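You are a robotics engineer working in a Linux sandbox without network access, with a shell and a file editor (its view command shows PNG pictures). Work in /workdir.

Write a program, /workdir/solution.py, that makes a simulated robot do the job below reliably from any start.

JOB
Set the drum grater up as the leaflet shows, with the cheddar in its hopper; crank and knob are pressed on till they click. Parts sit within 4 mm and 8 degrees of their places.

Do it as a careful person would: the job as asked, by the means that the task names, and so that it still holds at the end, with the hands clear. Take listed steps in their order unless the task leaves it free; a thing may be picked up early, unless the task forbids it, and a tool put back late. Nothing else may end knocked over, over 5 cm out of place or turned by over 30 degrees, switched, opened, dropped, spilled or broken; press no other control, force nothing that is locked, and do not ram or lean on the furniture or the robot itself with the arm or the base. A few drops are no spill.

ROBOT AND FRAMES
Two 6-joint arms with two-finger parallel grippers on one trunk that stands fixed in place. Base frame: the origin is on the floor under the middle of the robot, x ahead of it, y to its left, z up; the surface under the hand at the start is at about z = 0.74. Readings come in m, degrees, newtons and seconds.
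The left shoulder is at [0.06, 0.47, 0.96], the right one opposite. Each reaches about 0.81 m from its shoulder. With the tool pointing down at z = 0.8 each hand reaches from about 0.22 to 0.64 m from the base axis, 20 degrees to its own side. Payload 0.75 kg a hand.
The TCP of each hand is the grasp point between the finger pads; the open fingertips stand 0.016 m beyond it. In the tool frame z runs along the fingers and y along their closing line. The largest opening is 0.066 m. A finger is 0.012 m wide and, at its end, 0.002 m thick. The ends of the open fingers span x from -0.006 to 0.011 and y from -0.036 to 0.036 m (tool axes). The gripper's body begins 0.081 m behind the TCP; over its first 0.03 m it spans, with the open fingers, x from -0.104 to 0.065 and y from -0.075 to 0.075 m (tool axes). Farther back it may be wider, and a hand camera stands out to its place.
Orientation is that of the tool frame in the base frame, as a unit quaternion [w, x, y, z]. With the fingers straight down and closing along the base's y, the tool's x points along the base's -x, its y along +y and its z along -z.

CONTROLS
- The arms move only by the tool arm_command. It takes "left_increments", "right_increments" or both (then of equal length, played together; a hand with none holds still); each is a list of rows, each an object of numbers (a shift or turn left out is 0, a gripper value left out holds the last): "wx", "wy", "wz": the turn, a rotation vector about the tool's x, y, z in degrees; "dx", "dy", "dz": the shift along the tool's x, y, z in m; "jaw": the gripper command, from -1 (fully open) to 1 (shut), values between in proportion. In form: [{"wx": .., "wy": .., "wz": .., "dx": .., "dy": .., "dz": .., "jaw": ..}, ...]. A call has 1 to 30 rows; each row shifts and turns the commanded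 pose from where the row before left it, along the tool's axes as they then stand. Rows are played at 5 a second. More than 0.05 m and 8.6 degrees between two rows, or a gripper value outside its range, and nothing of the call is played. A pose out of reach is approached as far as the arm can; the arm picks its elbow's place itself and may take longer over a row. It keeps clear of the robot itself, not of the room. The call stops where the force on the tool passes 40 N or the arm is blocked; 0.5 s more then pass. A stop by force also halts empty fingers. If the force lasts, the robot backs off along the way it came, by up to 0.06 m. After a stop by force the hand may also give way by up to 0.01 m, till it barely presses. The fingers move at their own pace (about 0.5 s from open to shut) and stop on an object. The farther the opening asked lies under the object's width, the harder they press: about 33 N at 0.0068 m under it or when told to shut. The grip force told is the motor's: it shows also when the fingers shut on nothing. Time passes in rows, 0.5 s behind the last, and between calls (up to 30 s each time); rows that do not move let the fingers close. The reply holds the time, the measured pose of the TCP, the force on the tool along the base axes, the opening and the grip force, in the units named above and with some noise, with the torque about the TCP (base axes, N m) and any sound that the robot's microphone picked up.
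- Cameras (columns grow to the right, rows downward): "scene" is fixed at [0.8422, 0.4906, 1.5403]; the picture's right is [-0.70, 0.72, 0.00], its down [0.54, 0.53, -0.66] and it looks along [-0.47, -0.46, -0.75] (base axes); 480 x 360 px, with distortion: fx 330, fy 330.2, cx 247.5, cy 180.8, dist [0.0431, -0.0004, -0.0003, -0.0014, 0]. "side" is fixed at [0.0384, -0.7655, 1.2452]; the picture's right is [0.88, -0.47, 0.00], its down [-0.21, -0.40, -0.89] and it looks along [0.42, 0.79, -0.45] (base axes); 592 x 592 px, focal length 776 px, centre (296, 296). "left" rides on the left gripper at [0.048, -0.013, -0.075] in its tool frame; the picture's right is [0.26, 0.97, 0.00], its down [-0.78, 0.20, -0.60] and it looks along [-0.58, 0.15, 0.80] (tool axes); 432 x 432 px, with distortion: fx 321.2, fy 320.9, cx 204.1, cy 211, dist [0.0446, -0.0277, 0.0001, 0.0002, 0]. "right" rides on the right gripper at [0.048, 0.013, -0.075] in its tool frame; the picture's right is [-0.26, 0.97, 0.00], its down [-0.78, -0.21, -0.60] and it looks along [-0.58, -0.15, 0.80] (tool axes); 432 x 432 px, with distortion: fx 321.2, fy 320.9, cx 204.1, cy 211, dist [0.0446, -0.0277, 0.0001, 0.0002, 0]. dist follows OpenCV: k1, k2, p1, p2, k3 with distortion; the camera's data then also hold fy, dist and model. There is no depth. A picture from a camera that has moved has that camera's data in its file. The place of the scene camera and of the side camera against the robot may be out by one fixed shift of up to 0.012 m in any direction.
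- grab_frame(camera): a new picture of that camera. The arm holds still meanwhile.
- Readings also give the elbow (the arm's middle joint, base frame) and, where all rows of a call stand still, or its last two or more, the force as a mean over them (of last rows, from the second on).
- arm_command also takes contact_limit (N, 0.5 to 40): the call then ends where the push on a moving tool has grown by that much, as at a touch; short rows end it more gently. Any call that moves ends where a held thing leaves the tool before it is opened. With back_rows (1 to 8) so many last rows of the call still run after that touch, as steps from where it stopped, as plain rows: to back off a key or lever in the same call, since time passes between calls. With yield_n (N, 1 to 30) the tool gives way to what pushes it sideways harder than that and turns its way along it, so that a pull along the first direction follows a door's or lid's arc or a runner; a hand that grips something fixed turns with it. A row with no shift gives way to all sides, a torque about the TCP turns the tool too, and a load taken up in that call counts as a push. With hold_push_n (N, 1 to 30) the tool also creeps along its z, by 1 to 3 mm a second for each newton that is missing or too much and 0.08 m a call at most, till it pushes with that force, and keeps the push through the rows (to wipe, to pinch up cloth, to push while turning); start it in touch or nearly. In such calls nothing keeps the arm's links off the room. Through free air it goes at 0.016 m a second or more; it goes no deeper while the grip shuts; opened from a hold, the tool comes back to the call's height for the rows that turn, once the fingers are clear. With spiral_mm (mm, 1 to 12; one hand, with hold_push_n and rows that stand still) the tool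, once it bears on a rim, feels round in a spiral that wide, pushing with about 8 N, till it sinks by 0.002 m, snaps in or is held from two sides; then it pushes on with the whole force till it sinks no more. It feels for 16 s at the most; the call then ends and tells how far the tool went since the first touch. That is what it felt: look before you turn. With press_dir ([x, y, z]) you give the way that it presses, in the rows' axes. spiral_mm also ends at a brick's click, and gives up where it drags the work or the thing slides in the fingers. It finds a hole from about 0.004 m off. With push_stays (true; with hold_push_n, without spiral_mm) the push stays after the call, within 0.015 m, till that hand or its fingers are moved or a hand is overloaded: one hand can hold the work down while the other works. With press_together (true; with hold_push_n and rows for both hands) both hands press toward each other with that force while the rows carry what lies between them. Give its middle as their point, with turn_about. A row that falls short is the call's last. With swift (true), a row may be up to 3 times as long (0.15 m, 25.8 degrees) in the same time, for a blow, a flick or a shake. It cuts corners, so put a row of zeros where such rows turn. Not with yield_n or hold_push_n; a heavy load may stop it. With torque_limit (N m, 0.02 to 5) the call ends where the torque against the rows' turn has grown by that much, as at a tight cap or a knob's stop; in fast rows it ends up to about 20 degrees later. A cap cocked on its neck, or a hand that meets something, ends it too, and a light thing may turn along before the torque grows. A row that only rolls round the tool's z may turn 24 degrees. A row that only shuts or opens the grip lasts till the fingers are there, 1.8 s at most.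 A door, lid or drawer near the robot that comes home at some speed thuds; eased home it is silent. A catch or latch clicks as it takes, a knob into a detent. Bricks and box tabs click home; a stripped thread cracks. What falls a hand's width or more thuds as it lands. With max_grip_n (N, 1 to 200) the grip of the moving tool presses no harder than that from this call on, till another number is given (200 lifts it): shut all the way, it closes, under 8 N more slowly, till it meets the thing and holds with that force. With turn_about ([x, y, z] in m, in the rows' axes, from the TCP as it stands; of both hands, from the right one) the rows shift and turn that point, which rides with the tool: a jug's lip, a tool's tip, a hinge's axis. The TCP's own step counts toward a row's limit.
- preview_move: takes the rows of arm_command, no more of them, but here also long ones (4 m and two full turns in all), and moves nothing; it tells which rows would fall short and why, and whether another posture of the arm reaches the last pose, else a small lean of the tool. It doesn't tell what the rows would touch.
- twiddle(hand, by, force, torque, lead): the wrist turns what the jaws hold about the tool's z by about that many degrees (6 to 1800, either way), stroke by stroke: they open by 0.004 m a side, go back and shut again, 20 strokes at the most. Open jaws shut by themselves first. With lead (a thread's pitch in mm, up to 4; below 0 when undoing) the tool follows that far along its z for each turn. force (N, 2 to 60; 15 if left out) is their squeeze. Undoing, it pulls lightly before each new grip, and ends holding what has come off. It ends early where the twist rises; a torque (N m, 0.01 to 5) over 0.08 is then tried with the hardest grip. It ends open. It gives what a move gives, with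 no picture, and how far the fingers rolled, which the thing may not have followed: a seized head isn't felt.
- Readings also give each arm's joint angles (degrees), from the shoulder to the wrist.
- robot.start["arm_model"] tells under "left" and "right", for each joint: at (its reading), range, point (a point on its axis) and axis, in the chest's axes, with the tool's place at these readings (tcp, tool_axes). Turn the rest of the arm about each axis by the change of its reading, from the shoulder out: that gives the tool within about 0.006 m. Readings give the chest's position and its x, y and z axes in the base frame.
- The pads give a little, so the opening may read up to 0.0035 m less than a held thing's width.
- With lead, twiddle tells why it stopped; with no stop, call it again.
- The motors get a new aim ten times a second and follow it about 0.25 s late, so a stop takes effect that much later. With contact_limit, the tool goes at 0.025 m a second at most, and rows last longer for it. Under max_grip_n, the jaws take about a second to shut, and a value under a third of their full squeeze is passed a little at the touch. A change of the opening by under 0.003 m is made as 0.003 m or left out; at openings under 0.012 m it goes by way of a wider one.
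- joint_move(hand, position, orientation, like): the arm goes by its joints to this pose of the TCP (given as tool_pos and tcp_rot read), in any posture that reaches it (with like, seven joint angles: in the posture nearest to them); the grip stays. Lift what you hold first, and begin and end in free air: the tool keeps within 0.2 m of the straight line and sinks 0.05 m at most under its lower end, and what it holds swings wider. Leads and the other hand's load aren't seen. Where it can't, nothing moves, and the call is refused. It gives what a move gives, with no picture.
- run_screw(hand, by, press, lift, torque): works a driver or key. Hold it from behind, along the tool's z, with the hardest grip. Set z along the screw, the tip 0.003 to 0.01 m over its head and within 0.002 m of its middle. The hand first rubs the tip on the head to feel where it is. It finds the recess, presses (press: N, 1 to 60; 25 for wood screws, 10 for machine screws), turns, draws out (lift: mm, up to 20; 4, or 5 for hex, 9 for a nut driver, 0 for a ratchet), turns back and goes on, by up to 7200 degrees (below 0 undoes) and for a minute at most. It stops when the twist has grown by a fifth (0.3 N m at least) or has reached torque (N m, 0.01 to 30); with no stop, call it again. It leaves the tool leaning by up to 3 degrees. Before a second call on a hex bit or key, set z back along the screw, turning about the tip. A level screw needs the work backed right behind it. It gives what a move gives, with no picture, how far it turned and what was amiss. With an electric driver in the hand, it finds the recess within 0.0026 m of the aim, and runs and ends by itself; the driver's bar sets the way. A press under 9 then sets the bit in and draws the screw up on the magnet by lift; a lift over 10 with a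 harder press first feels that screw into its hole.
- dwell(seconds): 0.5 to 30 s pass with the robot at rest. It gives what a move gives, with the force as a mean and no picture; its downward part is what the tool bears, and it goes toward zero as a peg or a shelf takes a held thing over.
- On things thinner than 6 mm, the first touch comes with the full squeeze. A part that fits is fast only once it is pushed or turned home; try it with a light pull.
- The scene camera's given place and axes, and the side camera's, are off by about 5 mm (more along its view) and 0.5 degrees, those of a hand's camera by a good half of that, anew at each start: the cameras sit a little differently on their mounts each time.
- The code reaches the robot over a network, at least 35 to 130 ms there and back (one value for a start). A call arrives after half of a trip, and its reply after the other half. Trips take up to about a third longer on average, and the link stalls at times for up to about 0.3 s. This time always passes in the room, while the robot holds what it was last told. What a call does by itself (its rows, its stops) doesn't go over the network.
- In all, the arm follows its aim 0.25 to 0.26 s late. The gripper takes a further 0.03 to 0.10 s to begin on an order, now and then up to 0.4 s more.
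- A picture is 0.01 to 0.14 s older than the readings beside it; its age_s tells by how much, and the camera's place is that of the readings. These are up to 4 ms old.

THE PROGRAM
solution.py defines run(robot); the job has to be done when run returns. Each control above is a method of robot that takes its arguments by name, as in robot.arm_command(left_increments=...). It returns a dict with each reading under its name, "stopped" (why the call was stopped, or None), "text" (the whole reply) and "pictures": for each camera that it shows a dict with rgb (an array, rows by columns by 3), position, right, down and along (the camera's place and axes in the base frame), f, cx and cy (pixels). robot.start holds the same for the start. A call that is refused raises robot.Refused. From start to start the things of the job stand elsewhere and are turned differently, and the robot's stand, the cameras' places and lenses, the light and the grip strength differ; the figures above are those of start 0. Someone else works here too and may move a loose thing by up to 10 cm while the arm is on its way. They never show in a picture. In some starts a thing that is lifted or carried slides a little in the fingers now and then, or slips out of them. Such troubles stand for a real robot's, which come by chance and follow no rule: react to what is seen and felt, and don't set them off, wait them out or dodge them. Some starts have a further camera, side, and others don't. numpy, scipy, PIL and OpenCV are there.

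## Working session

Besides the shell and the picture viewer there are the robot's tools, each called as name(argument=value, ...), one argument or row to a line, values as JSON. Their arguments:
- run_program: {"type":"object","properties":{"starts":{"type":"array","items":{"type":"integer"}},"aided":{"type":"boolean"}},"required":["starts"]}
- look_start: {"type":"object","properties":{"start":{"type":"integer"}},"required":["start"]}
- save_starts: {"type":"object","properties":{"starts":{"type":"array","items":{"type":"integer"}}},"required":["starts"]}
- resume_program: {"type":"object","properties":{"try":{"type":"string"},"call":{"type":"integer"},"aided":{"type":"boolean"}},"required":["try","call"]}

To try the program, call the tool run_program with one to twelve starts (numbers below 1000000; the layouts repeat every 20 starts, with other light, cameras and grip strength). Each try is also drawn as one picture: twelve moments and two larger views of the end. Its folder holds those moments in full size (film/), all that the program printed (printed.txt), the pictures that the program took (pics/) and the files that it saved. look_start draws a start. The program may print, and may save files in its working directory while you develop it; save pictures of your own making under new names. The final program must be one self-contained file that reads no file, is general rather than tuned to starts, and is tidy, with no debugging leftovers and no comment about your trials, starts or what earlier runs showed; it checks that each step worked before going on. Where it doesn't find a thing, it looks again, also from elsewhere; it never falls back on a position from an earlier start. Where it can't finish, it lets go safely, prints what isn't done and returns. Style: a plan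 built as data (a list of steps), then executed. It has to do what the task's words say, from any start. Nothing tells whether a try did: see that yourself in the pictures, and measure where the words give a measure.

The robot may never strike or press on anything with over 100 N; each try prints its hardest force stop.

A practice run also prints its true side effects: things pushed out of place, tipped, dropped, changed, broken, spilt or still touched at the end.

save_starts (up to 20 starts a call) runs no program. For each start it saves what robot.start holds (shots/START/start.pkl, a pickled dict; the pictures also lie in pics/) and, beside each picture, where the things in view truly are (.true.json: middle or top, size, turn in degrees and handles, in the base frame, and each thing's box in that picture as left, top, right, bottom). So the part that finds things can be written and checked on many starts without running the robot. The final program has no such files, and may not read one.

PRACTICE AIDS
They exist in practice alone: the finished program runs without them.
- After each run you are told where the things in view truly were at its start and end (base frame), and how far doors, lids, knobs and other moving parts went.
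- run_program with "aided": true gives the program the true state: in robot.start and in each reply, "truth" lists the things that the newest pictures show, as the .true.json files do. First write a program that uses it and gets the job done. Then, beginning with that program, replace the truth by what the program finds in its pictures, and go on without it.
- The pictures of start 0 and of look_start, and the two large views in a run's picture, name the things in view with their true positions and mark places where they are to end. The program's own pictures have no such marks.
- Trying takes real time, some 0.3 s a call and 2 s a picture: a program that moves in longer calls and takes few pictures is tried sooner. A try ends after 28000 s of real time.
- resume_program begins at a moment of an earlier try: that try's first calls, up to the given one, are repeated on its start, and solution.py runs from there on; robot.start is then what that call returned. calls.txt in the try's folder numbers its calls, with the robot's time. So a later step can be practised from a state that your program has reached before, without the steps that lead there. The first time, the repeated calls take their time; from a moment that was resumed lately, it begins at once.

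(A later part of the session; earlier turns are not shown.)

```bash
cd /workdir && cat src/m_fit.py
```

```text
# ---------------------------------------------------------------- fitting the parts

def take(rig, name):
    """Gets a part into a hand so that it can go onto its seat, turning it on the table if need be; gives its place."""
    belief, seat = rig.belief, SEATS[name]
    for _ in range(5):
        goal = seat_pose(belief, name) @ shift(*seat.out * seat.left)
        if not belief.carrier(name):
            pick(rig, name, plan_move(belief, name, [goal]))
        move = plan_move(belief, name, [goal], rig.grasps[belief.carrier(name)])
        if move.final:
            dev_save(rig, name)  #DEV
            return seat.pose @ inv(goal) @ move.end
        set_down(rig, name, move.end)
        locate(rig, name)
    raise Trouble(f'the {name} does not come to lie right')


def watch(rig, name, sides):
    """Looks at a held part and at the grater; both have to be about where they were."""
    belief, seat = rig.belief, SEATS[name]
    held = belief.value[name]
    shaken(belief, seat.on)
    seen = check_hold(rig, name, sides)
    rig.doubtful |= rig.misfits & {seat.on}
    if rig.doubtful & set(belief.lineage(seat.on)):
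        raise Trouble('the grater is no longer as it was')
    if not seen:
        rig.doubtful.add(name)
    if not seen or np.any(np.array(offset(name, held, belief.value[name])) > (6 * MM, 10)):
        raise Trouble(f'the {name} has shifted in the fingers')


def given_way(rig, name, sides):
    """How far the cameras see a part of the loosely stacked grater pushed from where it stood."""
    trial, views = rig.belief.copy(), [rig.look(side) for side in sides]
    trial.loosen('post', spread(1, 4), trial.pose('post'))
    shaken(trial, name, 1)
    refine(trial, views, trial.lineage(name), (12, 8, 5, 3, 1.5))
    dev_views(trial, views, 'given')  #DEV
    say('   given way', delta(trial.pose(name), rig.belief.pose(name)) / spread(1, 1))  #DEV
    return middle(name, trial.pose(name)) - middle(name, rig.belief.pose(name))


class Fitting:
    """A part on its way into its seat. It begins held just before the seat, watched by both cameras."""

    def __init__(self, rig, name):
        self.rig, self.name, self.seat, self.place = rig, name, SEATS[name], take(rig, name)
        belief, self.side = rig.belief, rig.belief.carrier(name)
        travel(rig, self.side, belief.joints_for(self.side, tool_for(belief, name, self.at(self.seat.depth + HOVER))))
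        points = apply(self.at(self.seat.depth + HOVER / 3), self.seat.nose + np.c_[circle(0.02, 6), np.zeros(6)])
        eye = belief.pose((self.side, 'mount'))[:3, 3]
        tools = [tool_for(belief, name, self.at(self.seat.left)) @ shift(0, 0, -back) for back in (0, BACK_OFF)]
        ahead = [q for q in belief.joints_for(self.side, np.array(tools)) if allowed(q)]
        helped = aim(rig, [OTHER[self.side]], points, 0.16, [eye], rise=30, without=[name], ahead=ahead)
        self.sides = list(SIDES) if helped else [self.side]
        watch(rig, name, self.sides)

    def at(self, left):
        """The part's pose with some of its way in still left."""
        return self.rig.belief.pose(self.seat.on) @ self.place @ shift(*self.seat.out * left)

    def slide_to(self, left):
        self.rig.slide(self.side, tool_for(self.rig.belief, self.name, self.at(left)), 0.04)

    def short_of(self, left):
        """How far the part has stayed short of a point on its way, not counting what the grater has given."""
        goal, nose = self.at(left), self.seat.nose
        out, off = goal[:3, :3] @ self.seat.out, apply(self.rig.belief.pose(self.name), nose) - apply(goal, nose)
        say('   short', self.name, left, off @ goal[:3, :3] / MM, self.rig.arms[self.side].force)  #DEV
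        if np.linalg.norm(np.cross(off, out)) > 4.5 * MM:
            return np.inf
        given = -given_way(self.rig, self.seat.on, self.sides) @ out if self.name in ('drum', 'knob') else 0
        return off @ out + max(given - 1.5 * MM, 0)

    def dip(self, left, nose, aside):
        """Aims a point of the part at a narrow place and dips it in; tells whether it went in."""
        rig, belief, arm = self.rig, self.rig.belief, self.rig.arms[self.side]
        mouth, depth = self.at(left - 0.5 * MM) @ shift(*aside), min(left, 7 * MM)
        out, point = mouth[:3, :3] @ self.seat.out, apply(mouth, nose)
        J = jacobian(self.side, arm.q + belief.value[self.side, 'joints'], point)
        step = stroke(J, out)
        start = moved(mouth, J[:3] @ step * 4.5 * MM)
        where = frame(apply(start, nose), J[:3] @ step, start[:3, 1])
        rig.steer(self.side, tool_for(belief, self.name, start), where, spread((0.7, 0.7, 2), 1.5), 6)
        ahead = (apply(belief.pose(self.name), nose) - point) @ out + depth + MM
        say('   stroke', np.degrees(step * ahead), J[:3] @ step)  #DEV
        rig.send({self.side: arm.orders(paced(self.side, [arm.q, arm.q - step * ahead], 0.03))})
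        return self.short_of(left) < -min(left - 2.2 * MM, 3.5 * MM)

    def lead_on(self):
        """Leads the part on as far as the hand is to take it; tells whether it got there."""
        for beyond in (2 * MM, 5 * MM, 8 * MM):
            goal = self.at(self.seat.left)
            advance(self.rig, self.name, goal, goal[:3, :3] @ self.seat.out, beyond)
            short = self.short_of(self.seat.left)
            if not 1.5 * MM < short < 0.012 - beyond:
                break
        return short < 1.5 * MM or self.name in self.rig.clicked

    def insert(self):
        """Tries the part at each narrow place till it passes, and lets go of it in its seat; else draws it out."""
        gates, misses = [(self.seat.depth, self.seat.nose)] + [SHAFT_HOLE] * (self.name == 'drum'), 0
        try:
            while gates:
                if misses == 7:
                    self.rig.doubtful |= {self.name, self.seat.on}
                    raise Trouble(f'the {self.name} does not go in')
                self.slide_to(gates[0][0] + 4.5 * MM)
                watch(self.rig, self.name, self.sides)
                if self.dip(*gates[0], rot(2, 137 * misses) @ X * MM * (misses > 1)) and (gates[1:] or self.lead_on()):
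                    gates.pop(0)
                else:
                    misses += 1
                    say('MISS', self.name, len(gates))  #DEV
        finally:
            if gates and self.rig.belief.carrier(self.name) and self.name not in self.rig.clicked:
                self.slide_to(self.seat.depth + HOVER / 2)
        release(self.rig, self.name, self.seat.on)


def rest_pose(belief, name):
    """How a part lies in its seat: the drum sags in its bearings and is free to turn."""
    home = seat_pose(belief, name)
    return moved(rolled_like(home, belief.pose(name)), -Z * DRUM_SAG) if name == 'drum' else home


def lies_home(belief, name):
    distance, angle = offset(name, belief.pose(name), rest_pose(belief, name))
    say('FIT', name, round(distance / MM, 1), round(angle, 1))  #DEV
    return distance < 3.8 * MM and angle < 7.5


def confirm(rig, name, sides=()):
    """Sees that a part lies in its seat, looking closer if need be; one that does not is taken as loose again."""
    belief, seat = rig.belief, SEATS[name]
    shaken(belief, seat.on)
    at_a_glance = sides and not observe(rig, sides, [name]) and lies_home(belief, name)
    if not (at_a_glance or examine(rig, name) and lies_home(belief, name)):
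        if name not in belief.parent.values() and name not in rig.clicked:
            belief.hang(name, None)
        raise Trouble(f'the {name} is not seen in its seat')
    belief.relabel(name, min(twins(name, 1), key=lambda twin: apart(belief.value[name] @ twin, seat.pose)[1]))
    home = rest_pose(belief, name)
    belief.tie(name, home, home @ shift(*SHAPES[name].middle), seat.play, seat.on)


def turn_to(rig, name):
    """Frees the hands of other things, and makes sure of where a part is."""
    for other in set(map(rig.belief.load, SIDES)) - {name, None}:
        put_aside(rig, other)
    if not rig.belief.carrier(name):
        locate(rig, name)


def fit(rig, name):
    """Fits a part that its own weight keeps in its seat, unless it has slipped in by itself."""
    belief = rig.belief
    turn_to(rig, name)
    sides = []
    if belief.carrier(name) or not lies_home(belief, name):
        fitting = Fitting(rig, name)
        fitting.insert()
        sides = fitting.sides
    belief.add(name, SEATS[name].pose, spread(1.5, 2.5), SEATS[name].on)
    rig.doubtful.add(name)
    confirm(rig, name, sides)


# ---------------------------------------------------------------- the push fits

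def butt(rig, side, name, at, way, gap, without=()):
    """Sets the ends of the parted fingers before a face of a thing, so that they can push on it without a grip."""
    options = []
    for sign, angle in product((1, -1), range(-40, 41, 10)):
        corner = TIP + np.array([-4.5 * np.sign(angle), 0, 3]) * MM
        tool = frame(np.array(at) * MM, way, sign * Y) @ pose(rot(1, angle)) @ shift(*-corner)
        options.append(Grasp(tool, gap * MM - opening(0), (angle / 50) ** 2, True))
    reach(rig, side, name, handiest(rig.belief, name, options, [side], without)[1])


def back_drum(rig):
    """The left fingers keep the drum from being pushed out of the barrel."""
    butt(rig, 'left', 'barrel', (-50.5, 0, 49), X, 49, ['drum'])


def slide_on(rig, name):
    """Slides the crank or the knob on as far as it goes freely, and sees that it stays."""
    turn_to(rig, name)
    rig.pressing, fitting = name, Fitting(rig, name)
    if name == 'crank':
        fitting.slide_to(fitting.seat.depth + 6 * MM)
        watch(rig, name, fitting.sides)
        back_drum(rig)
    fitting.insert()
    if name == 'crank':
        draw_back(rig, 'left')
    shaken(rig.belief, fitting.seat.on, 1)
    if observe(rig, fitting.sides, [name], spread(2, 5)) and not examine(rig, name):
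        rig.belief.hang(name, None)
        raise Trouble(f'the {name} has not stayed on')
    say('SLID', name, delta(rig.belief.value[name], fitting.place) / spread(1, 1))  #DEV


def press_together(rig, name):
    """Pushes the hands toward each other, ever harder, till a part clicks; each hand keeps its place meanwhile."""
    belief = rig.belief
    out = seat_pose(belief, name)[:3, :3] @ SEATS[name].out
    places = {side: belief.pose(side) @ shift(*TIP) for side in SIDES}
    for _ in range(13):
        tips, orders = {side: belief.pose(side) @ shift(*TIP) for side in SIDES}, {}
        misses = {side: delta(places[side], tips[side]) for side in SIDES}
        closed = out @ (misses['right'] - misses['left'])[:3]
        say('   press', _, *(m[:3] / MM for m in misses.values()), round(closed / MM, 1), *(a.force for a in rig.arms.values()))  #DEV
        if name in rig.clicked or closed > 0.014:
            break
        misses['right'][:3] -= out * closed
        for side, arm in rig.arms.items():
            J = jacobian(side, arm.q, tips[side][:3, 3])
            step = 0.7 * np.linalg.solve(J, misses[side]) - J[:3].T @ out * 3 * SIDES[side] / STIFFNESS
            orders[side] = [arm.told + step / 2, arm.told + step]
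        rig.send(orders)
    rig.relax(*SIDES)


def note_click(rig, name):
    if name not in rig.clicked:
        rig.doubtful.add(name)
        raise Trouble(f'the {name} has not clicked')
    rig.belief.add(name, SEATS[name].pose, SEATS[name].play, SEATS[name].on)
    shaken(rig.belief, 'drum', 1.5)
    observe(rig, SIDES)


def press_crank(rig, name):
    """The right fingers press on the crank's hub while the left ones back the drum."""
    rig.pressing = name
    back_drum(rig)
    butt(rig, 'right', name, (-31, 0, 17), -Z, 14)
    press_together(rig, name)
    for side in SIDES:
        draw_back(rig, side)
    note_click(rig, name)


def press_knob(rig, name):
    """The fingers close over knob and crank together, which loads nothing else."""
    belief, rig.pressing = rig.belief, name
    width = max(belief.value[name][2, 3], 0.012) + 0.033
    options = [Grasp(tool, width - closer * MM, lower / 4 + closer / 8, True)
               for lower, closer in product((0, 2, 4), (3, 6, 9))
               for tool in tools_round(Pinch((31 + lower, 0, width / 2 / MM), Z, width / MM), step=4)]
    side, grasp = handiest(belief, 'crank', options, ['right'], [name, 'left'])
    reach(rig, side, 'crank', grasp)
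    rig.grip(side, 0)
    say('VISE', rig.clicked, rig.arms[side].gap, width, grasp.width, DEV['grip'][side])  #DEV
    back_off(rig, side, grasp.width)
    note_click(rig, name)


def knob_spot(belief):
    """Where the knob's middle is in the barrel's frame; its y tells how far the crank is swung aside."""
    return apply(inv(belief.pose('barrel')), middle('knob', belief.pose('knob')))


def true_crank(rig, name):
    """The fingers close round the place where the knob should hang, and so lead it there."""
    belief = rig.belief
    confirm(rig, 'knob')
    for _ in range(4):
        x, aside, z = knob_spot(belief) / MM
        say('SWING', aside, dev_roll(belief))  #DEV
        if abs(aside) < 1.8:
            break
        to_knob = inv(belief.pose('knob')) @ belief.pose('barrel')
        way = np.clip(aside + 1.5 * np.sign(aside), -10, 10)
        pinch = Pinch((x + 6.5, aside - way, z), Y, 24 + 2 * abs(way))
        options = [Grasp(to_knob @ tool, pinch.width * MM, 0, True) for tool in tools_round(pinch)]
        side, grasp = handiest(belief, 'knob', options, ['right'], ['left'])
        reach(rig, side, 'knob', grasp)
        rig.grip(side, 0.024, 10)
        back_off(rig, side, 0.03)
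        belief.loosen('drum', spread(0.3, (0.3, 0.3, 6)))
        confirm(rig, 'knob')
    rig.checked.add(name)


def look_over(rig, subject):
    """Sees that what was fitted first has stayed in place."""
    for name in ('bowl', 'barrel', 'knob'):
        confirm(rig, name)
    for name in sorted(rig.doubtful & set(SEATS)):
        confirm(rig, name)
    rig.checked.add(subject)
```

```bash
cd /workdir && cat src/h_plan.py src/g_rig.py
```

```text
# ---------------------------------------------------------------- keeping clear

def body_cloud(shape):
    return np.vstack([shape.corners, shape.edge, shape.skin])


BODY = Shape(wedge(BLACK, (-32, 30, -75, 75, -125), (-32, 30, -75, 75, -81)),
             wedge(BLACK, (30, 66, -26, 26, -104), (40, 66, -26, 26, -66)),
             wedge(BLACK, (-104, -30, -23, 23, -158), (-104, -55, -23, 23, -102)),
             wedge(BLACK, (-34, 34, -32, 32, -225), (-34, 34, -32, 32, -125)), spacing=12)
JAW = Shape(wedge(BLACK, (-23, 21, 5.4, 26, -45), (-1.5, 8.4, 0, 2, 16.5)),
            wedge(BLACK, (-30, 32, 2, 32, -81), (-24, 30, 4, 28, -43)), spacing=5)
BODY_CLOUD, JAW_CLOUD = body_cloud(BODY), np.vstack([body_cloud(JAW), FINGER.edge[FINGER.edge[:, 2] > 4 * MM]])
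EASEL = Shape(wedge(PAPER, (-101, 100, -216, 216, 0), (51, 60, -216, 216, 268)), spacing=50)
STAND = Shape(Piece(BLACK, circle(260, 16), circle(260, 16), -600, 600, (750, 40), 1),
              block(BLACK, 400, 220, 700, 1500, (-180, 0)), block(BLACK, 200, 220, 700, 1000, (60, 470)),
              block(BLACK, 200, 220, 700, 1000, (60, -470)), spacing=200)
TIP = np.array([3.45, 0, 13.5]) * MM
HOME = np.radians([5, -28, 110, 0, 88, 0])


def forearm(side, q):
    return np.linspace(*linkage(side, q)[2][2:4], 12)


class Room:
    """What one arm has to keep clear of."""

    def __init__(self, belief, side, without=(), ahead=()):
        """Ahead are postures that the other arm is yet to pass through."""
        self.belief, self.side, self.limb = belief, side, None
        self.floor = 0 if 'table' in without else TABLE_TOP
        solids = {name: (EASEL if name == 'leaflet' else SHAPES[name], belief.pose(name))
                  for name in belief.things if name not in without and belief.carrier(name) != side}
        if 'stand' not in without:
            solids['stand'] = STAND, np.eye(4)
        if OTHER[side] not in without:
            q, gap, _ = belief.stances[OTHER[side]]
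            tools = [belief.tool_at(OTHER[side], q) for q in (q, *ahead)]
            solids.update(enumerate([(BODY, T) for T in tools] + [(JAW, U) for T in tools for U in fingers(T, gap)]))
            self.limb = cKDTree(np.vstack([forearm(OTHER[side], q) for q in (q, *ahead)]))
        self.solids = {name: (shape, inv(T), apply(T, shape.middle)) for name, (shape, T) in solids.items()}
        held = [apply(inv(belief.pose(side)) @ belief.pose(name), SHAPES[name].edge[::3])
                for name in belief.things if belief.carrier(name) == side and name not in without]
        self.load = np.vstack([np.zeros((0, 3))] + held)

    def distances(self, points, far=0.04):
        """How far the points are from each obstacle."""
        out = np.full((len(self.solids) + 2, len(points)), far)
        for row, (shape, to_solid, centre) in zip(out, self.solids.values()):
            near = np.flatnonzero(((points - centre) ** 2).sum(1) < (shape.radius + far) ** 2)
            if len(near):
                row[near] = shape.distance(apply(to_solid, points[near]))
        out[-1] = points[:, 2] - self.floor
        if self.limb:
            out[-2] = self.limb.query(points, distance_upper_bound=0.14)[0] - 0.045
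        return np.minimum(out, far)

    def margins(self, tool, gap):
        """The fingers' and the load's distance from each obstacle; the gripper's body has to keep further off."""
        jaws = np.vstack([apply(T, JAW_CLOUD) for T in fingers(tool, gap)] + [apply(tool, self.load)])
        return np.minimum(self.distances(jaws).min(1), self.distances(apply(tool, BODY_CLOUD)).min(1) - 6 * MM)

    def margins_at(self, q, gap):
        return np.minimum(self.distances(forearm(self.side, q), 0.09).min(1) - 0.05,
                          self.margins(self.belief.tool_at(self.side, q), gap))

    def margin(self, tool, gap):
        return self.margins(tool, gap).min()

    def margin_at(self, q, gap):
        return self.margins_at(q, gap).min()

    def in_sight(self, eye, points, without=()):
        seen = np.ones(len(points), bool)
        for name, (shape, to_solid, _) in self.solids.items():
            if name not in without:
                seen &= ~shape.hides(apply(to_solid, eye), apply(to_solid, points))
        return seen

    def route(self, start, goal, gap, berth=0.025):
        """Joint waypoints from start to goal, or None. They keep a wide berth, but near an end that is cramped."""
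        ends = []
        for q in (start, goal):
            margins = self.margins_at(q, gap)
            ends.append((self.belief.tool_at(self.side, q), np.minimum(margins, max(margins.min(), 0.012)) - 2 * MM))

        def free(q):
            tool = self.belief.tool_at(self.side, q)
            wanted = np.min([margins + 8 * berth * max(apart(tool, T)[0] - 0.01, 0) for T, margins in ends], 0)
            return np.all(self.margins_at(q, gap) > np.minimum(wanted, berth))

        @lru_cache(None)
        def passable(a, b):
            count = int(np.abs(stops[a] - stops[b]) @ (0.6, 0.6, 0.4, 0.2, 0.2, 0.1) / 0.02) + 2
            return all(map(free, RANDOM.permutation(np.linspace(stops[a], stops[b], count))))

        stops = [start, goal, HOME]
        if passable(0, 1):
            return [goal]
        for height in np.repeat((0.03, 0.06, 0.1, 0.15, 0.22), 6):
            for T, _ in ends:
                for away in (Z - T[:3, 2] * RANDOM.uniform(), -T[:3, 2]):
                    stops.append(self.belief.joints_for(self.side, moved(T, RANDOM.normal(away, 0.25) * height)))
            for share in (0, 0.5, 1):
                stops.append(start + (goal - start) * share + (RANDOM.normal(size=6) - (0, 2, 0, 0, 0, 0)) * height)
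        stops = np.array(stops[:2] + [q for q in stops[2:] if allowed(q) and free(q)])
        lengths = np.linalg.norm((stops - stops[:, None]) * (2, 2, 1.5, 1, 1, 0.7), axis=2) + 0.1
        if len(self.load):
            places = np.array([forward(self.side, q)[:3, 3] for q in stops])
            excess = places[:, 2] - max(0.9, *places[:2, 2] + 0.03)
            lengths += 10 * np.maximum(excess, 0) + 2 * ~self.belief.over_table(places, 0.08)
        for tried in range(250):
            chain = cheapest(lengths, [1])
            blocked = next((leg for leg in zip(chain, chain[1:]) if not passable(*leg)), None)
            if not blocked:
                return list(stops[chain[1:]]) or None
            lengths[blocked] = np.inf
            lengths[:, list(blocked)] += 0.05 + tried / 300
        return None


def cheapest(links, goals):
    """The cheapest chain of links from the first node to one of the goals; empty if there is none."""
    totals, before = dijkstra(np.where(np.isinf(links), 0, links), indices=0, return_predecessors=True)
    chain = [goal for goal in [min(goals, key=totals.__getitem__)] if totals[goal] < np.inf]
    while chain and chain[0]:
        chain.insert(0, before[chain[0]])
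    return chain


def strain(q):
    """A cost that grows toward the stretched elbow, the straight wrist and the joints' limits."""
    room = np.minimum(q - LIMITS[:, 0], LIMITS[:, 1] - q) / np.radians([20, 15, 35, 30, 25, 20])
    return np.nan_to_num(2 * np.sum(np.maximum(1 - room, 0) ** 2, -1) + 0.1 * q[..., 3] ** 2, nan=np.inf)


def viewpoints(belief, side, points, distance, avoid=(), rise=45, prefer=None, without=(), ahead=()):
    """Postures, the best first, in which a hand's camera sees some points from another side than the eyes to avoid."""
    room, centre = Room(belief, side, [name for name in without if name in SIDES], ahead), points.mean(0)
    here, gap, _ = belief.stances[side]
    sight = frame(MOUNT[side][:3, 3], MOUNT[side][:3, :3] @ (0, -0.2, 1), Y)
    reach, height, bearing, roll = np.mgrid[1:1.8:0.35, 10:90:15, 0:360:15, -40:41:40].reshape(4, -1)
    R = Rotation.from_euler('ZYZ', np.c_[bearing, 90 + height, roll], degrees=True).as_matrix()
    ways = -R[:, :, 2]
    eyes = centre + ways * distance * reach[:, None]
    q = belief.joints_for(side, stacked(R, eyes) @ inv(sight))
    costs = (strain(q) + (reach - 1) + ((height - rise) / 45) ** 2 + 0.2 * np.abs(np.nan_to_num(q) - here).max(1)
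             + sum(4 * np.maximum(np.abs(ways @ unit(eye - centre)) - 0.4, 0) ** 2 for eye in avoid)
             + (0 if prefer is None else 3 * (1 - (ways @ np.transpose(prefer)).max(1)))
             + 2 * np.linalg.norm(eyes - SHOULDER[side], axis=1))
    checked = set()
    while costs[k := costs.argmin()] < np.inf:
        if k in checked:
            yield costs[k], side, q[k]
            costs[ways @ ways[k] > 0.8] = np.inf
        elif room.margin_at(q[k], gap if len(room.load) else OPEN) > 0.028:
            costs[k] += 4 * (1 - room.in_sight(eyes[k], points, without).mean())
            checked.add(k)
        else:
            costs[k] = np.inf


def find_way(rig, side, q, width):
    """A clear way to a posture, or None; an idle other arm that is in the way goes home first."""
    if rig.crowded(side, q, 0.025) and not rig.send_home(OTHER[side]):
        return None
    for berth in (0.025, 0.02, 0.012, 0.012):
        if path := Room(rig.belief, side).route(rig.arms[side].q, q, width, berth):
            return path
        rig.send_home(OTHER[side])
    return None


def travel(rig, side, q, gap=None):
    path = not np.isnan(q).any() and find_way(rig, side, q, max(rig.arms[side].gap, gap or 0))
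    if not path:
        raise Trouble('no clear way was found')
    rig.follow(side, path, gap=gap)


def aim(rig, sides, *target, **wishes):
    """Brings the handiest of some hands' cameras to bear on a target; returns that hand, or None."""
    options = heapq.merge(*(viewpoints(rig.belief, side, *target, **wishes) for side in sides), key=lambda o: o[0])
    for _, side, q in islice(options, 4):
        if path := find_way(rig, side, q, OPEN):
            rig.follow(side, path, gap=OPEN)
            return side
    return None


# ---------------------------------------------------------------- moving

OPEN = 0.066
STIFFNESS = np.array([200, 350, 300, 100, 150, 50])
STICTION = np.radians([0.25, 0.22, 0.05, 0.1, 0, 0.05])
SCATTER = np.radians([0.11, 0.17, 0.2, 0.17, 0.17, 0.2])
JOINT_SETS = np.array(list(product((False, True), repeat=6))[1:])


def lead(side, q, heading):
    """How far the command has to run ahead of joints that head one way, against weight and friction."""
    tool, axes, origins = linkage(side, q)
    weight = -np.cross(axes, origins[3] + 0.1 * tool[:3, 2] - origins)[:, 2]
    friction = np.array([0.16, 0.32 + 1.66 * abs(weight[1]), 0.46, 0.16, 0.28, 0.19])
    return np.radians(heading * friction - weight * np.array([0, 2.4, 1.8, 4, 2, 0]))


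class Arm:
    """One arm's latest readings, and the joint angles that it was last told."""

    def __init__(self, side, reading):
        self.side, self.gain, self.anchor = side, None, np.full(6, 9.0)
        self.read(reading)
        self.forget()

    def forget(self, sagged=0.5):
        """The robot has set the command itself; it is learnt anew from where the joints come to rest."""
        self.told, self.lessons = self.q + sagged * lead(self.side, self.q, 0), np.zeros(6)

    def read(self, reading):
        """The joints read coarsely, so they are sharpened with the tool's pose."""
        q = np.radians(reading[self.side + '_joint angles'])[[0, 1, 3, 4, 5, 6]]
        tool = pose(Rotation.from_quat(np.roll(reading[self.side + '_tcp_rot'], -1)).as_matrix(),
                    reading[self.side + '_tool_pos'])
        sigma = spread(0.2, 0.08)
        J = jacobian(self.side, q, tool[:3, 3]) / sigma[:, None]
        miss = delta(tool, forward(self.side, q)) / sigma
        self.q = q + np.linalg.solve(J.T @ J + np.eye(6) / (0.04 * DEG) ** 2, J.T @ miss)
        self.gap, self.force = reading[self.side + '_finger_gap'], np.array(reading[self.side + '_wrist_force'])

    def is_home(self):
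        return np.abs(self.q - HOME).max() < 0.1

    def orders(self, path):
        """The commands that make the joints follow a path and wait at its end."""
        heading, orders = np.zeros(6), []
        for before, q in zip([self.q, *path], path):
            heading = np.clip(heading + (q - before) / (0.1 * DEG), -1, 1)
            orders.append(q + lead(self.side, q, heading) + (len(path) == 1) * heading * STICTION)
        return orders + orders[-1:] * 2

    def rows(self, orders):
        rows = []
        for q in orders:
            q = np.clip(q, LIMITS[:, 0] - 5 * DEG, LIMITS[:, 1] + 5 * DEG)
            count = int(max(np.array(apart(forward(self.side, self.told), forward(self.side, q))) / (0.045, 8))) + 1
            poses = [forward(self.side, between) for between in np.linspace(self.told, q, count + 1)]
            for A, B in zip(poses, poses[1:]):
                step = delta(inv(A) @ B, np.eye(4)) / spread(1000, 1)
                rows.append(dict(zip(('dx', 'dy', 'dz', 'wx', 'wy', 'wz'), step.tolist())))
            self.told = q
        return rows


def paced(side, waypoints, speed):
    """One posture for each row along straight lines in the joints, easing in and out."""
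    fine = np.vstack([np.linspace(a, b, 12) for a, b in zip(waypoints, waypoints[1:])])
    tools = [forward(side, q) for q in fine]
    steps = [max(*(np.array(apart(A, B)) / (speed / 5, 40 * speed)), np.abs(a - b).max() / (50 * speed * DEG))
             for A, B, a, b in zip(tools, tools[1:], fine, fine[1:])]
    along = np.r_[0, np.cumsum(steps)]
    count = int(along[-1]) + (3 if along[-1] > 1 else 1)
    pace = np.minimum(1, 0.4 * np.minimum(np.arange(count) + 1, count - np.arange(count)))
    return list(np.transpose([np.interp(pace.cumsum() / pace.sum() * along[-1], along, column) for column in fine.T]))


def stroke(J, out):
    """The joints' step for each metre along a line. Each joint that moves adds scatter, so the way may slant."""
    def outcome(joints):
        step, weights = np.zeros(6), np.repeat((2 * MM, 0.2 * MM), 3)
        step[joints] = np.linalg.lstsq(weights[:, None] * J[:, joints], weights * np.r_[out, 0, 0, 0], rcond=None)[0]
        step /= max(out @ J[:3] @ step, 1e-9)
        scatter = (J[:3] - np.outer(J[:3] @ step, out @ J[:3])) * joints * SCATTER
        return np.sum(scatter ** 2) + np.sum((weights * (J @ step - np.r_[out, 0, 0, 0])) ** 2), step

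    return min(map(outcome, JOINT_SETS), key=lambda pair: pair[0])[1]


class Rig:
    """The robot, with what is believed of it and of the things before it."""

    def __init__(self, robot):
        self.robot, self.belief, self.arms = robot, Belief(), {side: Arm(side, robot.start) for side in SIDES}
        self.plays, self.grasps, self.misfits, self.doubtful = 0, {}, set(), set()
        self.pressing, self.clicked, self.checked = None, set(), set()
        self.note_stances()

    def note_stances(self):
        belief = self.belief
        for side, arm in self.arms.items():
            if np.abs(arm.q - arm.anchor).max() > 3 * DEG:
                self.plays, arm.anchor = self.plays + 1, arm.q
                belief.add(('play', self.plays), np.eye(4), spread(0.4, 0.12))
                belief.stances[side] = Stance(arm.q, arm.gap, ('play', self.plays))
            belief.stances[side] = Stance(arm.q, arm.gap, belief.stances[side].play)
        for name in set(belief.names) - {stance.play for stance in belief.stances.values()}:
            if name[0] == 'play' and name[1] < self.plays - 14:
                belief.drop(name)

    def send(self, orders, gaps=None, rest=0, **options):
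        """Plays each arm's commands and some rows of rest; raises Trouble where the robot stops."""
        rows = {side: self.arms[side].rows(qs) for side, qs in orders.items()}
        count = max(map(len, rows.values())) + rest
        for part in rows.values():
            part += [dict(dx=0.0) for _ in range(count - len(part))]
        for side, gap in (gaps or {}).items():
            rows[side][0]['jaw'] = float(np.clip(1 - 2 * gap / OPEN, -1, 1))
        for first in range(0, count, 30):
            increments = {side + '_increments': part[first:first + 30] for side, part in rows.items()}
            reply = self.robot.arm_command(**increments, **options)
            if re.search('heard:.*(snap|click)', reply['text']):
                self.clicked.add(self.pressing)
            if re.search('heard:.*thud', reply['text']):
                self.doubtful |= {name for name in ('hopper', 'pusher') if seated(self.belief, name)}
            for arm in self.arms.values():
                arm.read(reply)
            self.note_stances()
            dev_sent(self, orders, first + 30 >= count, reply, options)  #DEV
            if reply['stopped'] or 'out of reach' in reply['text']:
                for side, arm in self.arms.items():
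                    arm.forget(0.5 if side in orders else 1)
                raise Trouble(f'the arm stopped: {reply["stopped"] or "out of reach"}')

    def follow(self, side, waypoints, speed=0.16, gap=None):
        """Goes through free air, ends with slack joints, and learns from how far they missed."""
        arm, goal = self.arms[side], waypoints[-1]
        moving = np.abs(goal - arm.q) > 0.1 * DEG
        orders = arm.orders(paced(side, [arm.q, *waypoints], speed)) + [goal + lead(side, goal, 0)]
        self.send({side: orders}, None if gap is None else {side: gap})
        dev_log('follow', side, len(orders), goal, arm.q, moving, orders[-2] - orders[-1])  #DEV
        if apart(forward(side, goal), forward(side, arm.q))[0] > (0.015 if arm.lessons[1:3].all() else 0.03):
            self.relax(side)
            arm.forget(1)
            raise Trouble('the arm is held up')
        arm.lessons += moving
        arm.told = arm.told + moving * (arm.q - goal) / np.clip(arm.lessons, 1, 4)

    def relax(self, *sides):
        """Takes all push out of the arms."""
        slack = {side: self.arms[side].q + lead(side, self.arms[side].q, 0) for side in sides}
        self.send({side: np.linspace(self.arms[side].told, q, 4)[1:] for side, q in slack.items()})

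    def send_home(self, side):
        """Takes an idle arm out of the other's way; tells whether it went."""
        arm = self.arms[side]
        for berth in (0.025, 0.012) * (not self.belief.load(side) and not arm.is_home()):
            if path := Room(self.belief, side).route(arm.q, HOME, arm.gap, berth):
                self.follow(side, path)
                return True
        return False

    def crowded(self, side, q, berth):
        """Whether a posture brings an arm too near the other."""
        return Room(self.belief, side, (*self.belief.things, 'table', 'stand')).margin_at(q, OPEN) < berth

    def line(self, side, goal):
        """Joint waypoints along which the tool goes straight to a goal; the other arm makes room for them."""
        here = self.belief.pose(side)
        play = inv(here) @ self.belief.tool_at(side, self.arms[side].q)
        tools = [nudged(here, delta(goal, here) * share) @ play for share in (0.25, 0.5, 0.75, 1)]
        path = self.belief.joints_for(side, np.array(tools))
        if np.isnan(path).any():
            raise Trouble('the way is out of reach')
        if self.crowded(side, path[-1], 0.012):
            say('CROWDED', DEV['calls'])  #DEV
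            self.send_home(OTHER[side])
        return list(path)

    def slide(self, side, goal, speed=0.06, gap=None):
        self.follow(side, self.line(side, goal), speed, gap)

    def steer(self, side, goal, where, sigma, tries=5):
        """Corrects the tool till it lies at the goal, to within sigma in the axes of a frame that rides with it."""
        arm, weigh = self.arms[side], adjoint(pose(where[:3, :3].T)) / sigma[:, None]
        for _ in range(tries):
            here = self.belief.pose(side) @ inv(goal) @ where
            miss, J = weigh @ delta(where, here), weigh @ jacobian(side, arm.q, here[:3, 3])
            say('   steer', miss * sigma / spread(1, 1))  #DEV
            if np.abs(miss).max() < 1:
                break

            def outcome(joints):
                """Joints stick and slip, so each one that is moved adds its scatter."""
                step = np.zeros(6)
                step[joints] = np.linalg.lstsq(J[:, joints], miss, rcond=None)[0]
                return np.sum((miss - J @ step) ** 2) + np.sum((J * joints * SCATTER) ** 2), step

            self.follow(side, [arm.q + min(map(outcome, JOINT_SETS), key=lambda pair: pair[0])[1]])

    def grip(self, side, gap, force=200):
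        self.send({side: []}, {side: gap}, rest=3, max_grip_n=force)

    def look(self, side):
        view = View(side, self.robot.grab_frame(camera=side)['pictures'][side], self.belief.stances)
        view.balance(self.belief.pose(view.camera), self.arms[side].gain)
        return view
```

```bash
cd /workdir && cat src/i_grasp.py src/k_hand.py
```

```text
# ---------------------------------------------------------------- grips and seats

Pinch = namedtuple('Pinch', 'at axis width cost seats', defaults=(0, True))
Grasp = namedtuple('Grasp', 'tool width cost seats')
Move = namedtuple('Move', 'side grasp start end final')
Seat = namedtuple('Seat', 'on pose out depth play nose left', defaults=((0, 0, 0), 0))
BACK_OFF, HOVER, LIFT = 0.045, 0.016, 0.03
EASY_REACH = [(0.34, 0.3), (0.34, -0.3), (0.42, 0.5), (0.42, -0.5)]

# Where the fingertips may close on a part (mm in its own frame), along which line, and whether it can be seated so.
PINCHES = {
    'base': [Pinch((40, 0, 21), X, 41), Pinch((40, 0, 21), Y, 41)],
    'bowl': [Pinch((42.8, 0, 33), rot(1, 7) @ X, 3.5)],
    'post': [Pinch((0, 0, 45), X, 32), Pinch((0, 0, 70), X, 22, 1.5), Pinch((0, 0, 10), X, 26, 1.5, False)],
    'barrel': [Pinch((0, 0, 80), Y, 48), Pinch((0, 0, 87), X, 48, 1.5), Pinch((0, 0, 9), X, 38, 1),
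               Pinch((0, 0, 9), Y, 38, 1), Pinch((4, 0, 50), Y, 60, 2)],
    'drum': [Pinch((0, 0, 7), X, 58), Pinch((0, 0, 40), X, 50, 0.3, False), Pinch((25.5, 0, 9), X, 7, 2, False)],
    'crank': [Pinch((-31, 0, 9.5), Y, 24), Pinch((0, 0, 5), Z, 10, 0, False), Pinch((31, 0, 19), X, 8, 0, False)],
    'knob': [Pinch((0, 0, 19), X, 24), Pinch((0, 0, 16.5), Z, 33, 1.5, False)],
    'hopper': [Pinch((0, 0, 31), X, 46), Pinch((0, 0, 44), X, 46, 1), Pinch((20.5, 0, 42), X, 5, 2, False),
               Pinch((0, 0, 15), X, 46, 1, False), Pinch((20.5, 0, 15), X, 5, 2, False)],
    'cheddar': [Pinch((0, 0, 33), X, 31.6), Pinch((0, 0, 21), X, 31.6), Pinch((0, 0, 21), Z, 41.6, 1, False)],
    'pusher': [Pinch((0, 0, 52), X, 22, 0.3), Pinch((0, 0, 26), X, 34), Pinch((0, 0, 39), X, 44)],
}

# A part's place on the one below it, the way out of it in the part's own frame, how deep it goes in from the
# first touch, its play when seated, the point of it that has to find the way in, and how much of the way is left
# when the hand lets go.
SEATS = {
    'bowl': Seat('base', shift(-0.038, 0, 0.012), Z, 0.004, spread((1.2, 1.2, 0.2), (0.2, 0.2, 30))),
    'post': Seat('base', shift(0.040, 0, 0.012), Z, 0.022, spread((1.2, 1.2, 0.2), (0.2, 0.2, 3))),
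    'barrel': Seat('post', shift(0, 0, 0.062), Z, 0.016, spread((1, 1, 0.2), (0.2, 0.2, 3))),
    'drum': Seat('barrel', pose(rot(1, 90), (-0.049, 0, 0.050)), -Z, 0.068, spread((0.3, 0.3, 1), (0.3, 0.3, 4)),
                 (0, 0, 0.082)),
    'crank': Seat('drum', shift(0.031, 0, 0.094), Z, 0.013, spread(0.3, 0.5), (-0.031, 0, 0), 0.003),
    'knob': Seat('crank', shift(0.031, 0, 0.010), Z, 0.020, spread(0.3, (0.5, 0.5, 30)), left=0.004),
    'hopper': Seat('barrel', shift(0, 0, 0.082), Z, 0.010, spread((0.6, 0.6, 0.2), (0.2, 0.2, 1.5))),
    'cheddar': Seat('hopper', shift(0, 0, -0.008), Z, 0.060, spread((1.2, 1.2, 0.5), 2), left=0.038),
    'pusher': Seat('hopper', shift(0, 0, 0.034), Z, 0.018, spread((0.7, 0.7, 0.5), 2), left=0.005),
}
SHAFT_HOLE = (0.021, (0, 0, 0.107))
DRUM_SAG = 1.3 * MM


def opening(width):
    return min(width + 0.016, OPEN)


def tools_round(pinch, ways=(1, -1), step=10):
    across = np.cross(pinch.axis, X if pinch.axis[1] else Y)
    return [frame(np.array(pinch.at) * MM, across, way * pinch.axis) @ pose(hinge(1, angle * DEG)) @ shift(*-TIP)
            for way, angle in product(ways, range(0, 360, step))]


def tightness(margin, needed=1.5 * MM):
    return np.inf if margin < needed else (max(9 * MM - margin, 0) / (6 * MM)) ** 2


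@lru_cache
def grasps(name):
    """The tool poses, in a part's frame, in which the fingers can come to close on it."""
    found = []
    for pinch in PINCHES[name]:
        mirrored = name in (*SQUARE, 'knob') and pinch.axis is X and not pinch.at[0]
        for tool in tools_round(pinch, (1,) if mirrored else (1, -1)):
            jaws = fingers(np.eye(4), opening(pinch.width * MM))
            hand = np.vstack([BODY_CLOUD] + [apply(T, JAW_CLOUD) for T in jaws])
            coming = np.vstack([apply(tool @ shift(0, 0, -back), hand) for back in (0, 0.01, 0.02, 0.03)])
            closed = np.vstack([apply(inv(T), body_cloud(SHAPES[name])) for T in fingers(tool, pinch.width * MM)])
            if SHAPES[name].distance(coming).min() > 2.5 * MM and JAW.distance(closed).min() > -1.5 * MM:
                found.append(Grasp(tool, pinch.width * MM, pinch.cost, pinch.seats))
    return found


def handiest(belief, name, options, sides, without=()):
    """The hand and the grasp, of those given, that best suit a thing where it is."""
    best = (np.inf,)
    for side in sides:
        room = Room(belief, side, (name, *without))
        for grasp in options:
            tools = np.array([belief.pose(name) @ grasp.tool @ shift(0, 0, -back) for back in (0, 0.02, BACK_OFF)])
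            cost = strain(belief.joints_for(side, tools)).max() + grasp.cost
            if cost < best[0]:
                cost += tightness(min(room.margin(T, opening(grasp.width)) for T in tools))
                best = min(best, (cost, side, grasp), key=lambda option: option[0])
    if best[0] == np.inf:
        raise Trouble(f'there is no way to get at the {name}')
    say('handiest', name, best[:2], (belief.pose(name) @ best[2].tool)[:3, 2])  #DEV
    return best[1:]


def layovers(belief, name):
    """Poses at free spots in which a part may be put down on its way."""
    radius, area = SHAPES[name].radius, TABLE_GRID[::3, ::3].reshape(-1, 2)
    room = Room(belief, 'left', (name, 'right', 'table', *BOARDS))
    free = np.min([room.distances(np.c_[area, np.full(len(area), 0.77)], 0.15).min(0) - 0.035,
                   beyond_slab('base', belief.pose('base'), area) - 0.04,
                   np.linalg.norm(area - belief.cradle, axis=1) - 0.04,
                   np.linalg.norm(area - workplace(belief)[:2, 3], axis=1) - 0.125]
                  + [np.abs(beyond_slab(board, belief.pose(board), area)) - 0.005 for board in BOARDS], 0) > radius
    area = area[free & belief.over_table(area, radius + 0.03)]
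    wishes = [middle(name, belief.pose(name))[:2], *EASY_REACH]
    spots = {tuple(area[np.linalg.norm(area - wish, axis=1).argmin()]) for wish in wishes if len(area)}
    poses = []
    for spot, rest in product(spots, RESTS[name]):
        for yaw in range(0, 360 // len(twins(name)) * (1 + (name == 'cheddar')) if rest is UPRIGHT else 360, 30):
            T = pose(rot(2, yaw) @ rest)
            height = floor_under(belief, np.array([spot]))[0] - apply(T, SHAPES[name].corners)[:, 2].min()
            poses.append(moved(T, np.r_[spot - middle(name, T)[:2], height]))
    return poses


def workplace(belief):
    """Where the base is best worked on: between the boards and near the robot, turned as in the leaflet."""
    room = np.min([beyond_slab(board, belief.pose(board), TABLE_AREA) for board in BOARDS], 0)
    cost = (np.linalg.norm(TABLE_AREA - (0.385, 0.03), axis=1) + 5 * np.maximum(0.11 - room, 0)
            + ~belief.over_table(TABLE_AREA, 0.09))
    return on_table(*TABLE_AREA[cost.argmin()], -np.pi / 2)


def seat_pose(belief, name):
    return belief.pose(SEATS[name].on) @ SEATS[name].pose


def way_out(belief, name, T):
    """The shift that takes a part clear of a place: straight out of its seat if it sticks in that, else upward."""
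    seat = SEATS[name]
    if seat.on in belief:
        home = seat_pose(belief, name)
        out, off = home[:3, :3] @ seat.out, middle(name, T) - middle(name, home)
        if np.linalg.norm(np.cross(off, out)) < 0.012 and -0.01 < off @ out < seat.depth + 5 * MM:
            return out * (seat.depth + HOVER - off @ out)
    return LIFT * Z


def plan_move(belief, name, goals, held=None):
    """The first of the moves that bring a part most easily to one of its goals, or with none to a free spot.

    The places are joined by the grasps that suit both; a grasp is checked in full only once it is chosen.
    """
    holder, options, turns = belief.carrier(name), list(grasps(name)), np.array(twins(name, 15))
    if holder:
        options.insert(0, Grasp(inv(belief.value[name]), belief.stances[holder].gap, 0, held.seats))
    places = np.array([belief.pose(name), *goals, *layovers(belief, name)])
    is_goal = (np.arange(len(places)) > 0) & (np.arange(len(places)) <= (len(goals) or np.inf))
    lifts = np.array([way_out(belief, name, T) for T in places])
    shunned = [grasp.cost / 2 + 1.5 + belief.missed.count((name, grasp.width)) for grasp in options]
    tools = places[:, None, None] @ turns[:, None] @ np.array([grasp.tool for grasp in options])
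    lowest = (tools[..., 2, :3] @ BODY.corners.T).min(-1) + tools[..., 2, 3]
    costs = np.stack([np.max([strain(belief.joints_for(side, T)) for T in
                              (tools, tools @ shift(0, 0, -BACK_OFF), moved(tools, lifts[:, None, None]))], 0)
                      + np.where(lowest < TABLE_TOP + 8 * MM, np.inf, shunned) for side in SIDES], 2)
    costs[1:len(goals) + 1, ..., [not grasp.seats for grasp in options]] = np.inf
    checked = np.zeros(costs.shape, bool)
    if holder:
        costs[0], checked[0] = np.inf, True
        costs[0, 0, list(SIDES).index(holder), 0] = 0
    rooms = [Room(belief, side, (name, OTHER[side])) for side in SIDES]

    def links_of(place):
        return (best[place] + best).reshape(len(best), -1).min(1)

    best = costs.min(1)
    links = np.array([links_of(place) for place in range(len(places))])
    for _ in range(1500):
        chain, legs = cheapest(links, np.flatnonzero(is_goal)), []
        if not chain:
            break
        for a, b in zip(chain, chain[1:]):
            hand, k = np.unravel_index((best[a] + best[b]).argmin(), best.shape[1:])
            legs += [(place, costs[place, :, hand, k].argmin(), hand, k) for place in (a, b)]
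        if all(checked[leg] for leg in legs):
            (_, first, hand, k), (place, second, _, _) = legs[:2]
            say('plan', name, chain, list(SIDES)[hand], [round(costs[leg], 2) for leg in legs], 'tool', tools[0, first, k, :3, 2], tools[place, second, k, :3, 2], options[k].width)  #DEV
            return Move(list(SIDES)[hand], options[k], turns[first], places[place] @ turns[second], is_goal[place])
        for leg in {leg for leg in legs if not checked[leg]}:
            place, turn, hand, k = leg
            T, gap = tools[place, turn, k], opening(options[k].width)
            margin = min(rooms[hand].margin(T, options[k].width),
                         *(rooms[hand].margin(U, gap) for U in (T, T @ shift(0, 0, -0.02), moved(T, lifts[place]))))
            costs[leg] += tightness(margin, -MM) if holder and k == 0 else tightness(margin)
            checked[leg], best[place] = True, costs[place].min(0)
            links[place] = links[:, place] = links_of(place)
    raise Trouble(f'there is no way to handle the {name}')


# ---------------------------------------------------------------- handling

GRIP_FORCE = {'cheddar': 5}


def tool_for(belief, name, T):
    """The tool's pose that puts a held part at T."""
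    return T @ inv(belief.value[name])


def draw_back(rig, side):
    rig.slide(side, rig.belief.pose(side) @ shift(0, 0, -BACK_OFF))


def back_off(rig, side, width):
    """Opens the fingers a little wider than a thing is, and draws them back."""
    rig.grip(side, opening(width))
    draw_back(rig, side)


def reach(rig, side, name, grasp):
    """Brings the open fingers round a thing, looking at it once more on the way."""
    belief = rig.belief
    planned = belief.pose(name) @ grasp.tool
    travel(rig, side, belief.joints_for(side, planned @ shift(0, 0, -BACK_OFF)), opening(grasp.width))
    lost = observe(rig, [side], [] if seated(belief, name) else [name], spread(2, 3) if name in RESTS else 2 * IN_PLANE)
    belief.relabel(name, min(twins(name, 1), key=lambda twin: apart(belief.pose(name) @ twin @ grasp.tool, planned)[1]))
    tool = belief.pose(name) @ grasp.tool
    if lost or np.any(np.array(apart(tool, planned)) > (0.012, 20)):
        rig.doubtful.add(name)
        raise Trouble(f'the {name} is no longer where it was')
    rig.slide(side, tool @ shift(0, 0, -0.025))
    rig.slide(side, tool)
    rig.steer(side, tool, tool @ shift(*TIP), spread(1.3, 1.5), 4)


def seize(rig, side, name, grasp):
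    reach(rig, side, name, grasp)
    rig.grip(side, 0, GRIP_FORCE.get(name, 200))
    say(' gripped', name, rig.arms[side].gap, grasp.width, DEV['grip'][side])  #DEV
    if not max(grasp.width - 4.5 * MM, 1.2 * MM) < rig.arms[side].gap < grasp.width + 2.5 * MM:
        back_off(rig, side, max(grasp.width, rig.arms[side].gap))
        rig.belief.missed.append((name, grasp.width))
        raise Trouble(f'the fingers missed the {name}')


def pick(rig, name, move):
    """Takes a part up and sees how it lies between the fingers."""
    belief, side, grasp = rig.belief, move.side, move.grasp
    belief.relabel(name, move.start)
    seize(rig, side, name, grasp)
    # Closing centres the part between the fingers and squares it to them.
    belief.hang(name, side)
    tip, rig.grasps[side] = belief.pose(side) @ shift(*TIP), grasp
    off = delta(inv(tip) @ belief.pose(name) @ grasp.tool @ shift(*TIP), np.eye(4)) * (1, 0, 1, 0, 1, 0)
    belief.value[name] = shift(*TIP) @ nudged(np.eye(4), off) @ shift(*-TIP) @ inv(grasp.tool)
    belief.loosen(name, spread((1.2, 0.6, 1.2), (1.5, 3, 1.5)), tip)
    rig.slide(side, moved(belief.pose(side), way_out(belief, name, belief.pose(name))))
    check_hold(rig, name, [side])


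def landing(belief, name):
    """The pose in which a held part would first touch something if it fell straight down."""
    side, T = belief.carrier(name), belief.pose(name)
    room, cloud = Room(belief, side, [OTHER[side]]), apply(T, SHAPES[name].edge)
    fall = next(fall for fall in np.arange(0, 1, 2 * MM) if room.distances(cloud - Z * (fall + 3 * MM)).min() < -MM)
    return moved(T, -Z * fall)


def has_slipped(rig, side):
    """Whether a hand has lost its load, which is then taken to lie somewhere below."""
    belief, name = rig.belief, rig.belief.load(side)
    if rig.arms[side].gap > 1.2 * MM:
        return False
    belief.add(name, landing(belief, name), spread(7, 12))
    return True


def check_hold(rig, name, sides):
    """Looks at a held part, which may have slid in the fingers or out of them; tells whether it is seen."""
    belief, side = rig.belief, rig.belief.carrier(name)
    if has_slipped(rig, side):
        raise Trouble(f'the {name} has slipped out of the fingers')
    belief.loosen(name, spread((0.6, 0.15, 0.6), (0.3, 1, 0.3)), belief.pose(side) @ shift(*TIP))
    return not observe(rig, sides, [name]) or not observe(rig, sides, [name], spread(6, 12))


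def release(rig, name, parent):
    belief, side = rig.belief, rig.belief.carrier(name)
    rig.relax(side)
    belief.hang(name, parent)
    belief.loosen(name, spread(1.2, 2))
    back_off(rig, side, rig.arms[side].gap + 2 * MM)


def advance(rig, name, goal, out, beyond):
    """Leads a held part toward a goal and a little beyond; returns how far short of the goal it has stayed."""
    belief, side = rig.belief, rig.belief.carrier(name)
    arm, path = rig.arms[side], rig.line(side, tool_for(belief, name, moved(goal, -out * beyond)))
    rig.send({side: arm.orders(paced(side, [arm.q, *path], 0.04))})
    miss = delta(belief.pose(name), goal)
    say('   advance', name, beyond, np.r_[miss[:3] @ goal[:3, :3], miss[3:] @ goal[:3, :3]] / spread(1, 1), arm.force)  #DEV
    return miss[:3] @ out


def set_down(rig, name, goal):
    belief, side = rig.belief, rig.belief.carrier(name)
    travel(rig, side, belief.joints_for(side, tool_for(belief, name, moved(goal, LIFT * Z))))
    check_hold(rig, name, [side])
    rig.slide(side, tool_for(belief, name, moved(goal, 0.008 * Z)))
    for beyond in (2 * MM, 5 * MM):
        if advance(rig, name, goal, Z, beyond) < 0.7 * MM:
            break
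    release(rig, name, None)


def let_go(rig, name):
    """Lowers a held part onto whatever is under it."""
    belief = rig.belief
    rig.slide(belief.carrier(name), tool_for(belief, name, landing(belief, name)), 0.04)
    release(rig, name, None)


def put_aside(rig, name):
    """Sets a held or loose part down at a free spot."""
    belief = rig.belief
    if not belief.carrier(name):
        locate(rig, name)
        pick(rig, name, plan_move(belief, name, []))
    set_down(rig, name, plan_move(belief, name, [], held=rig.grasps[belief.carrier(name)]).end)
```

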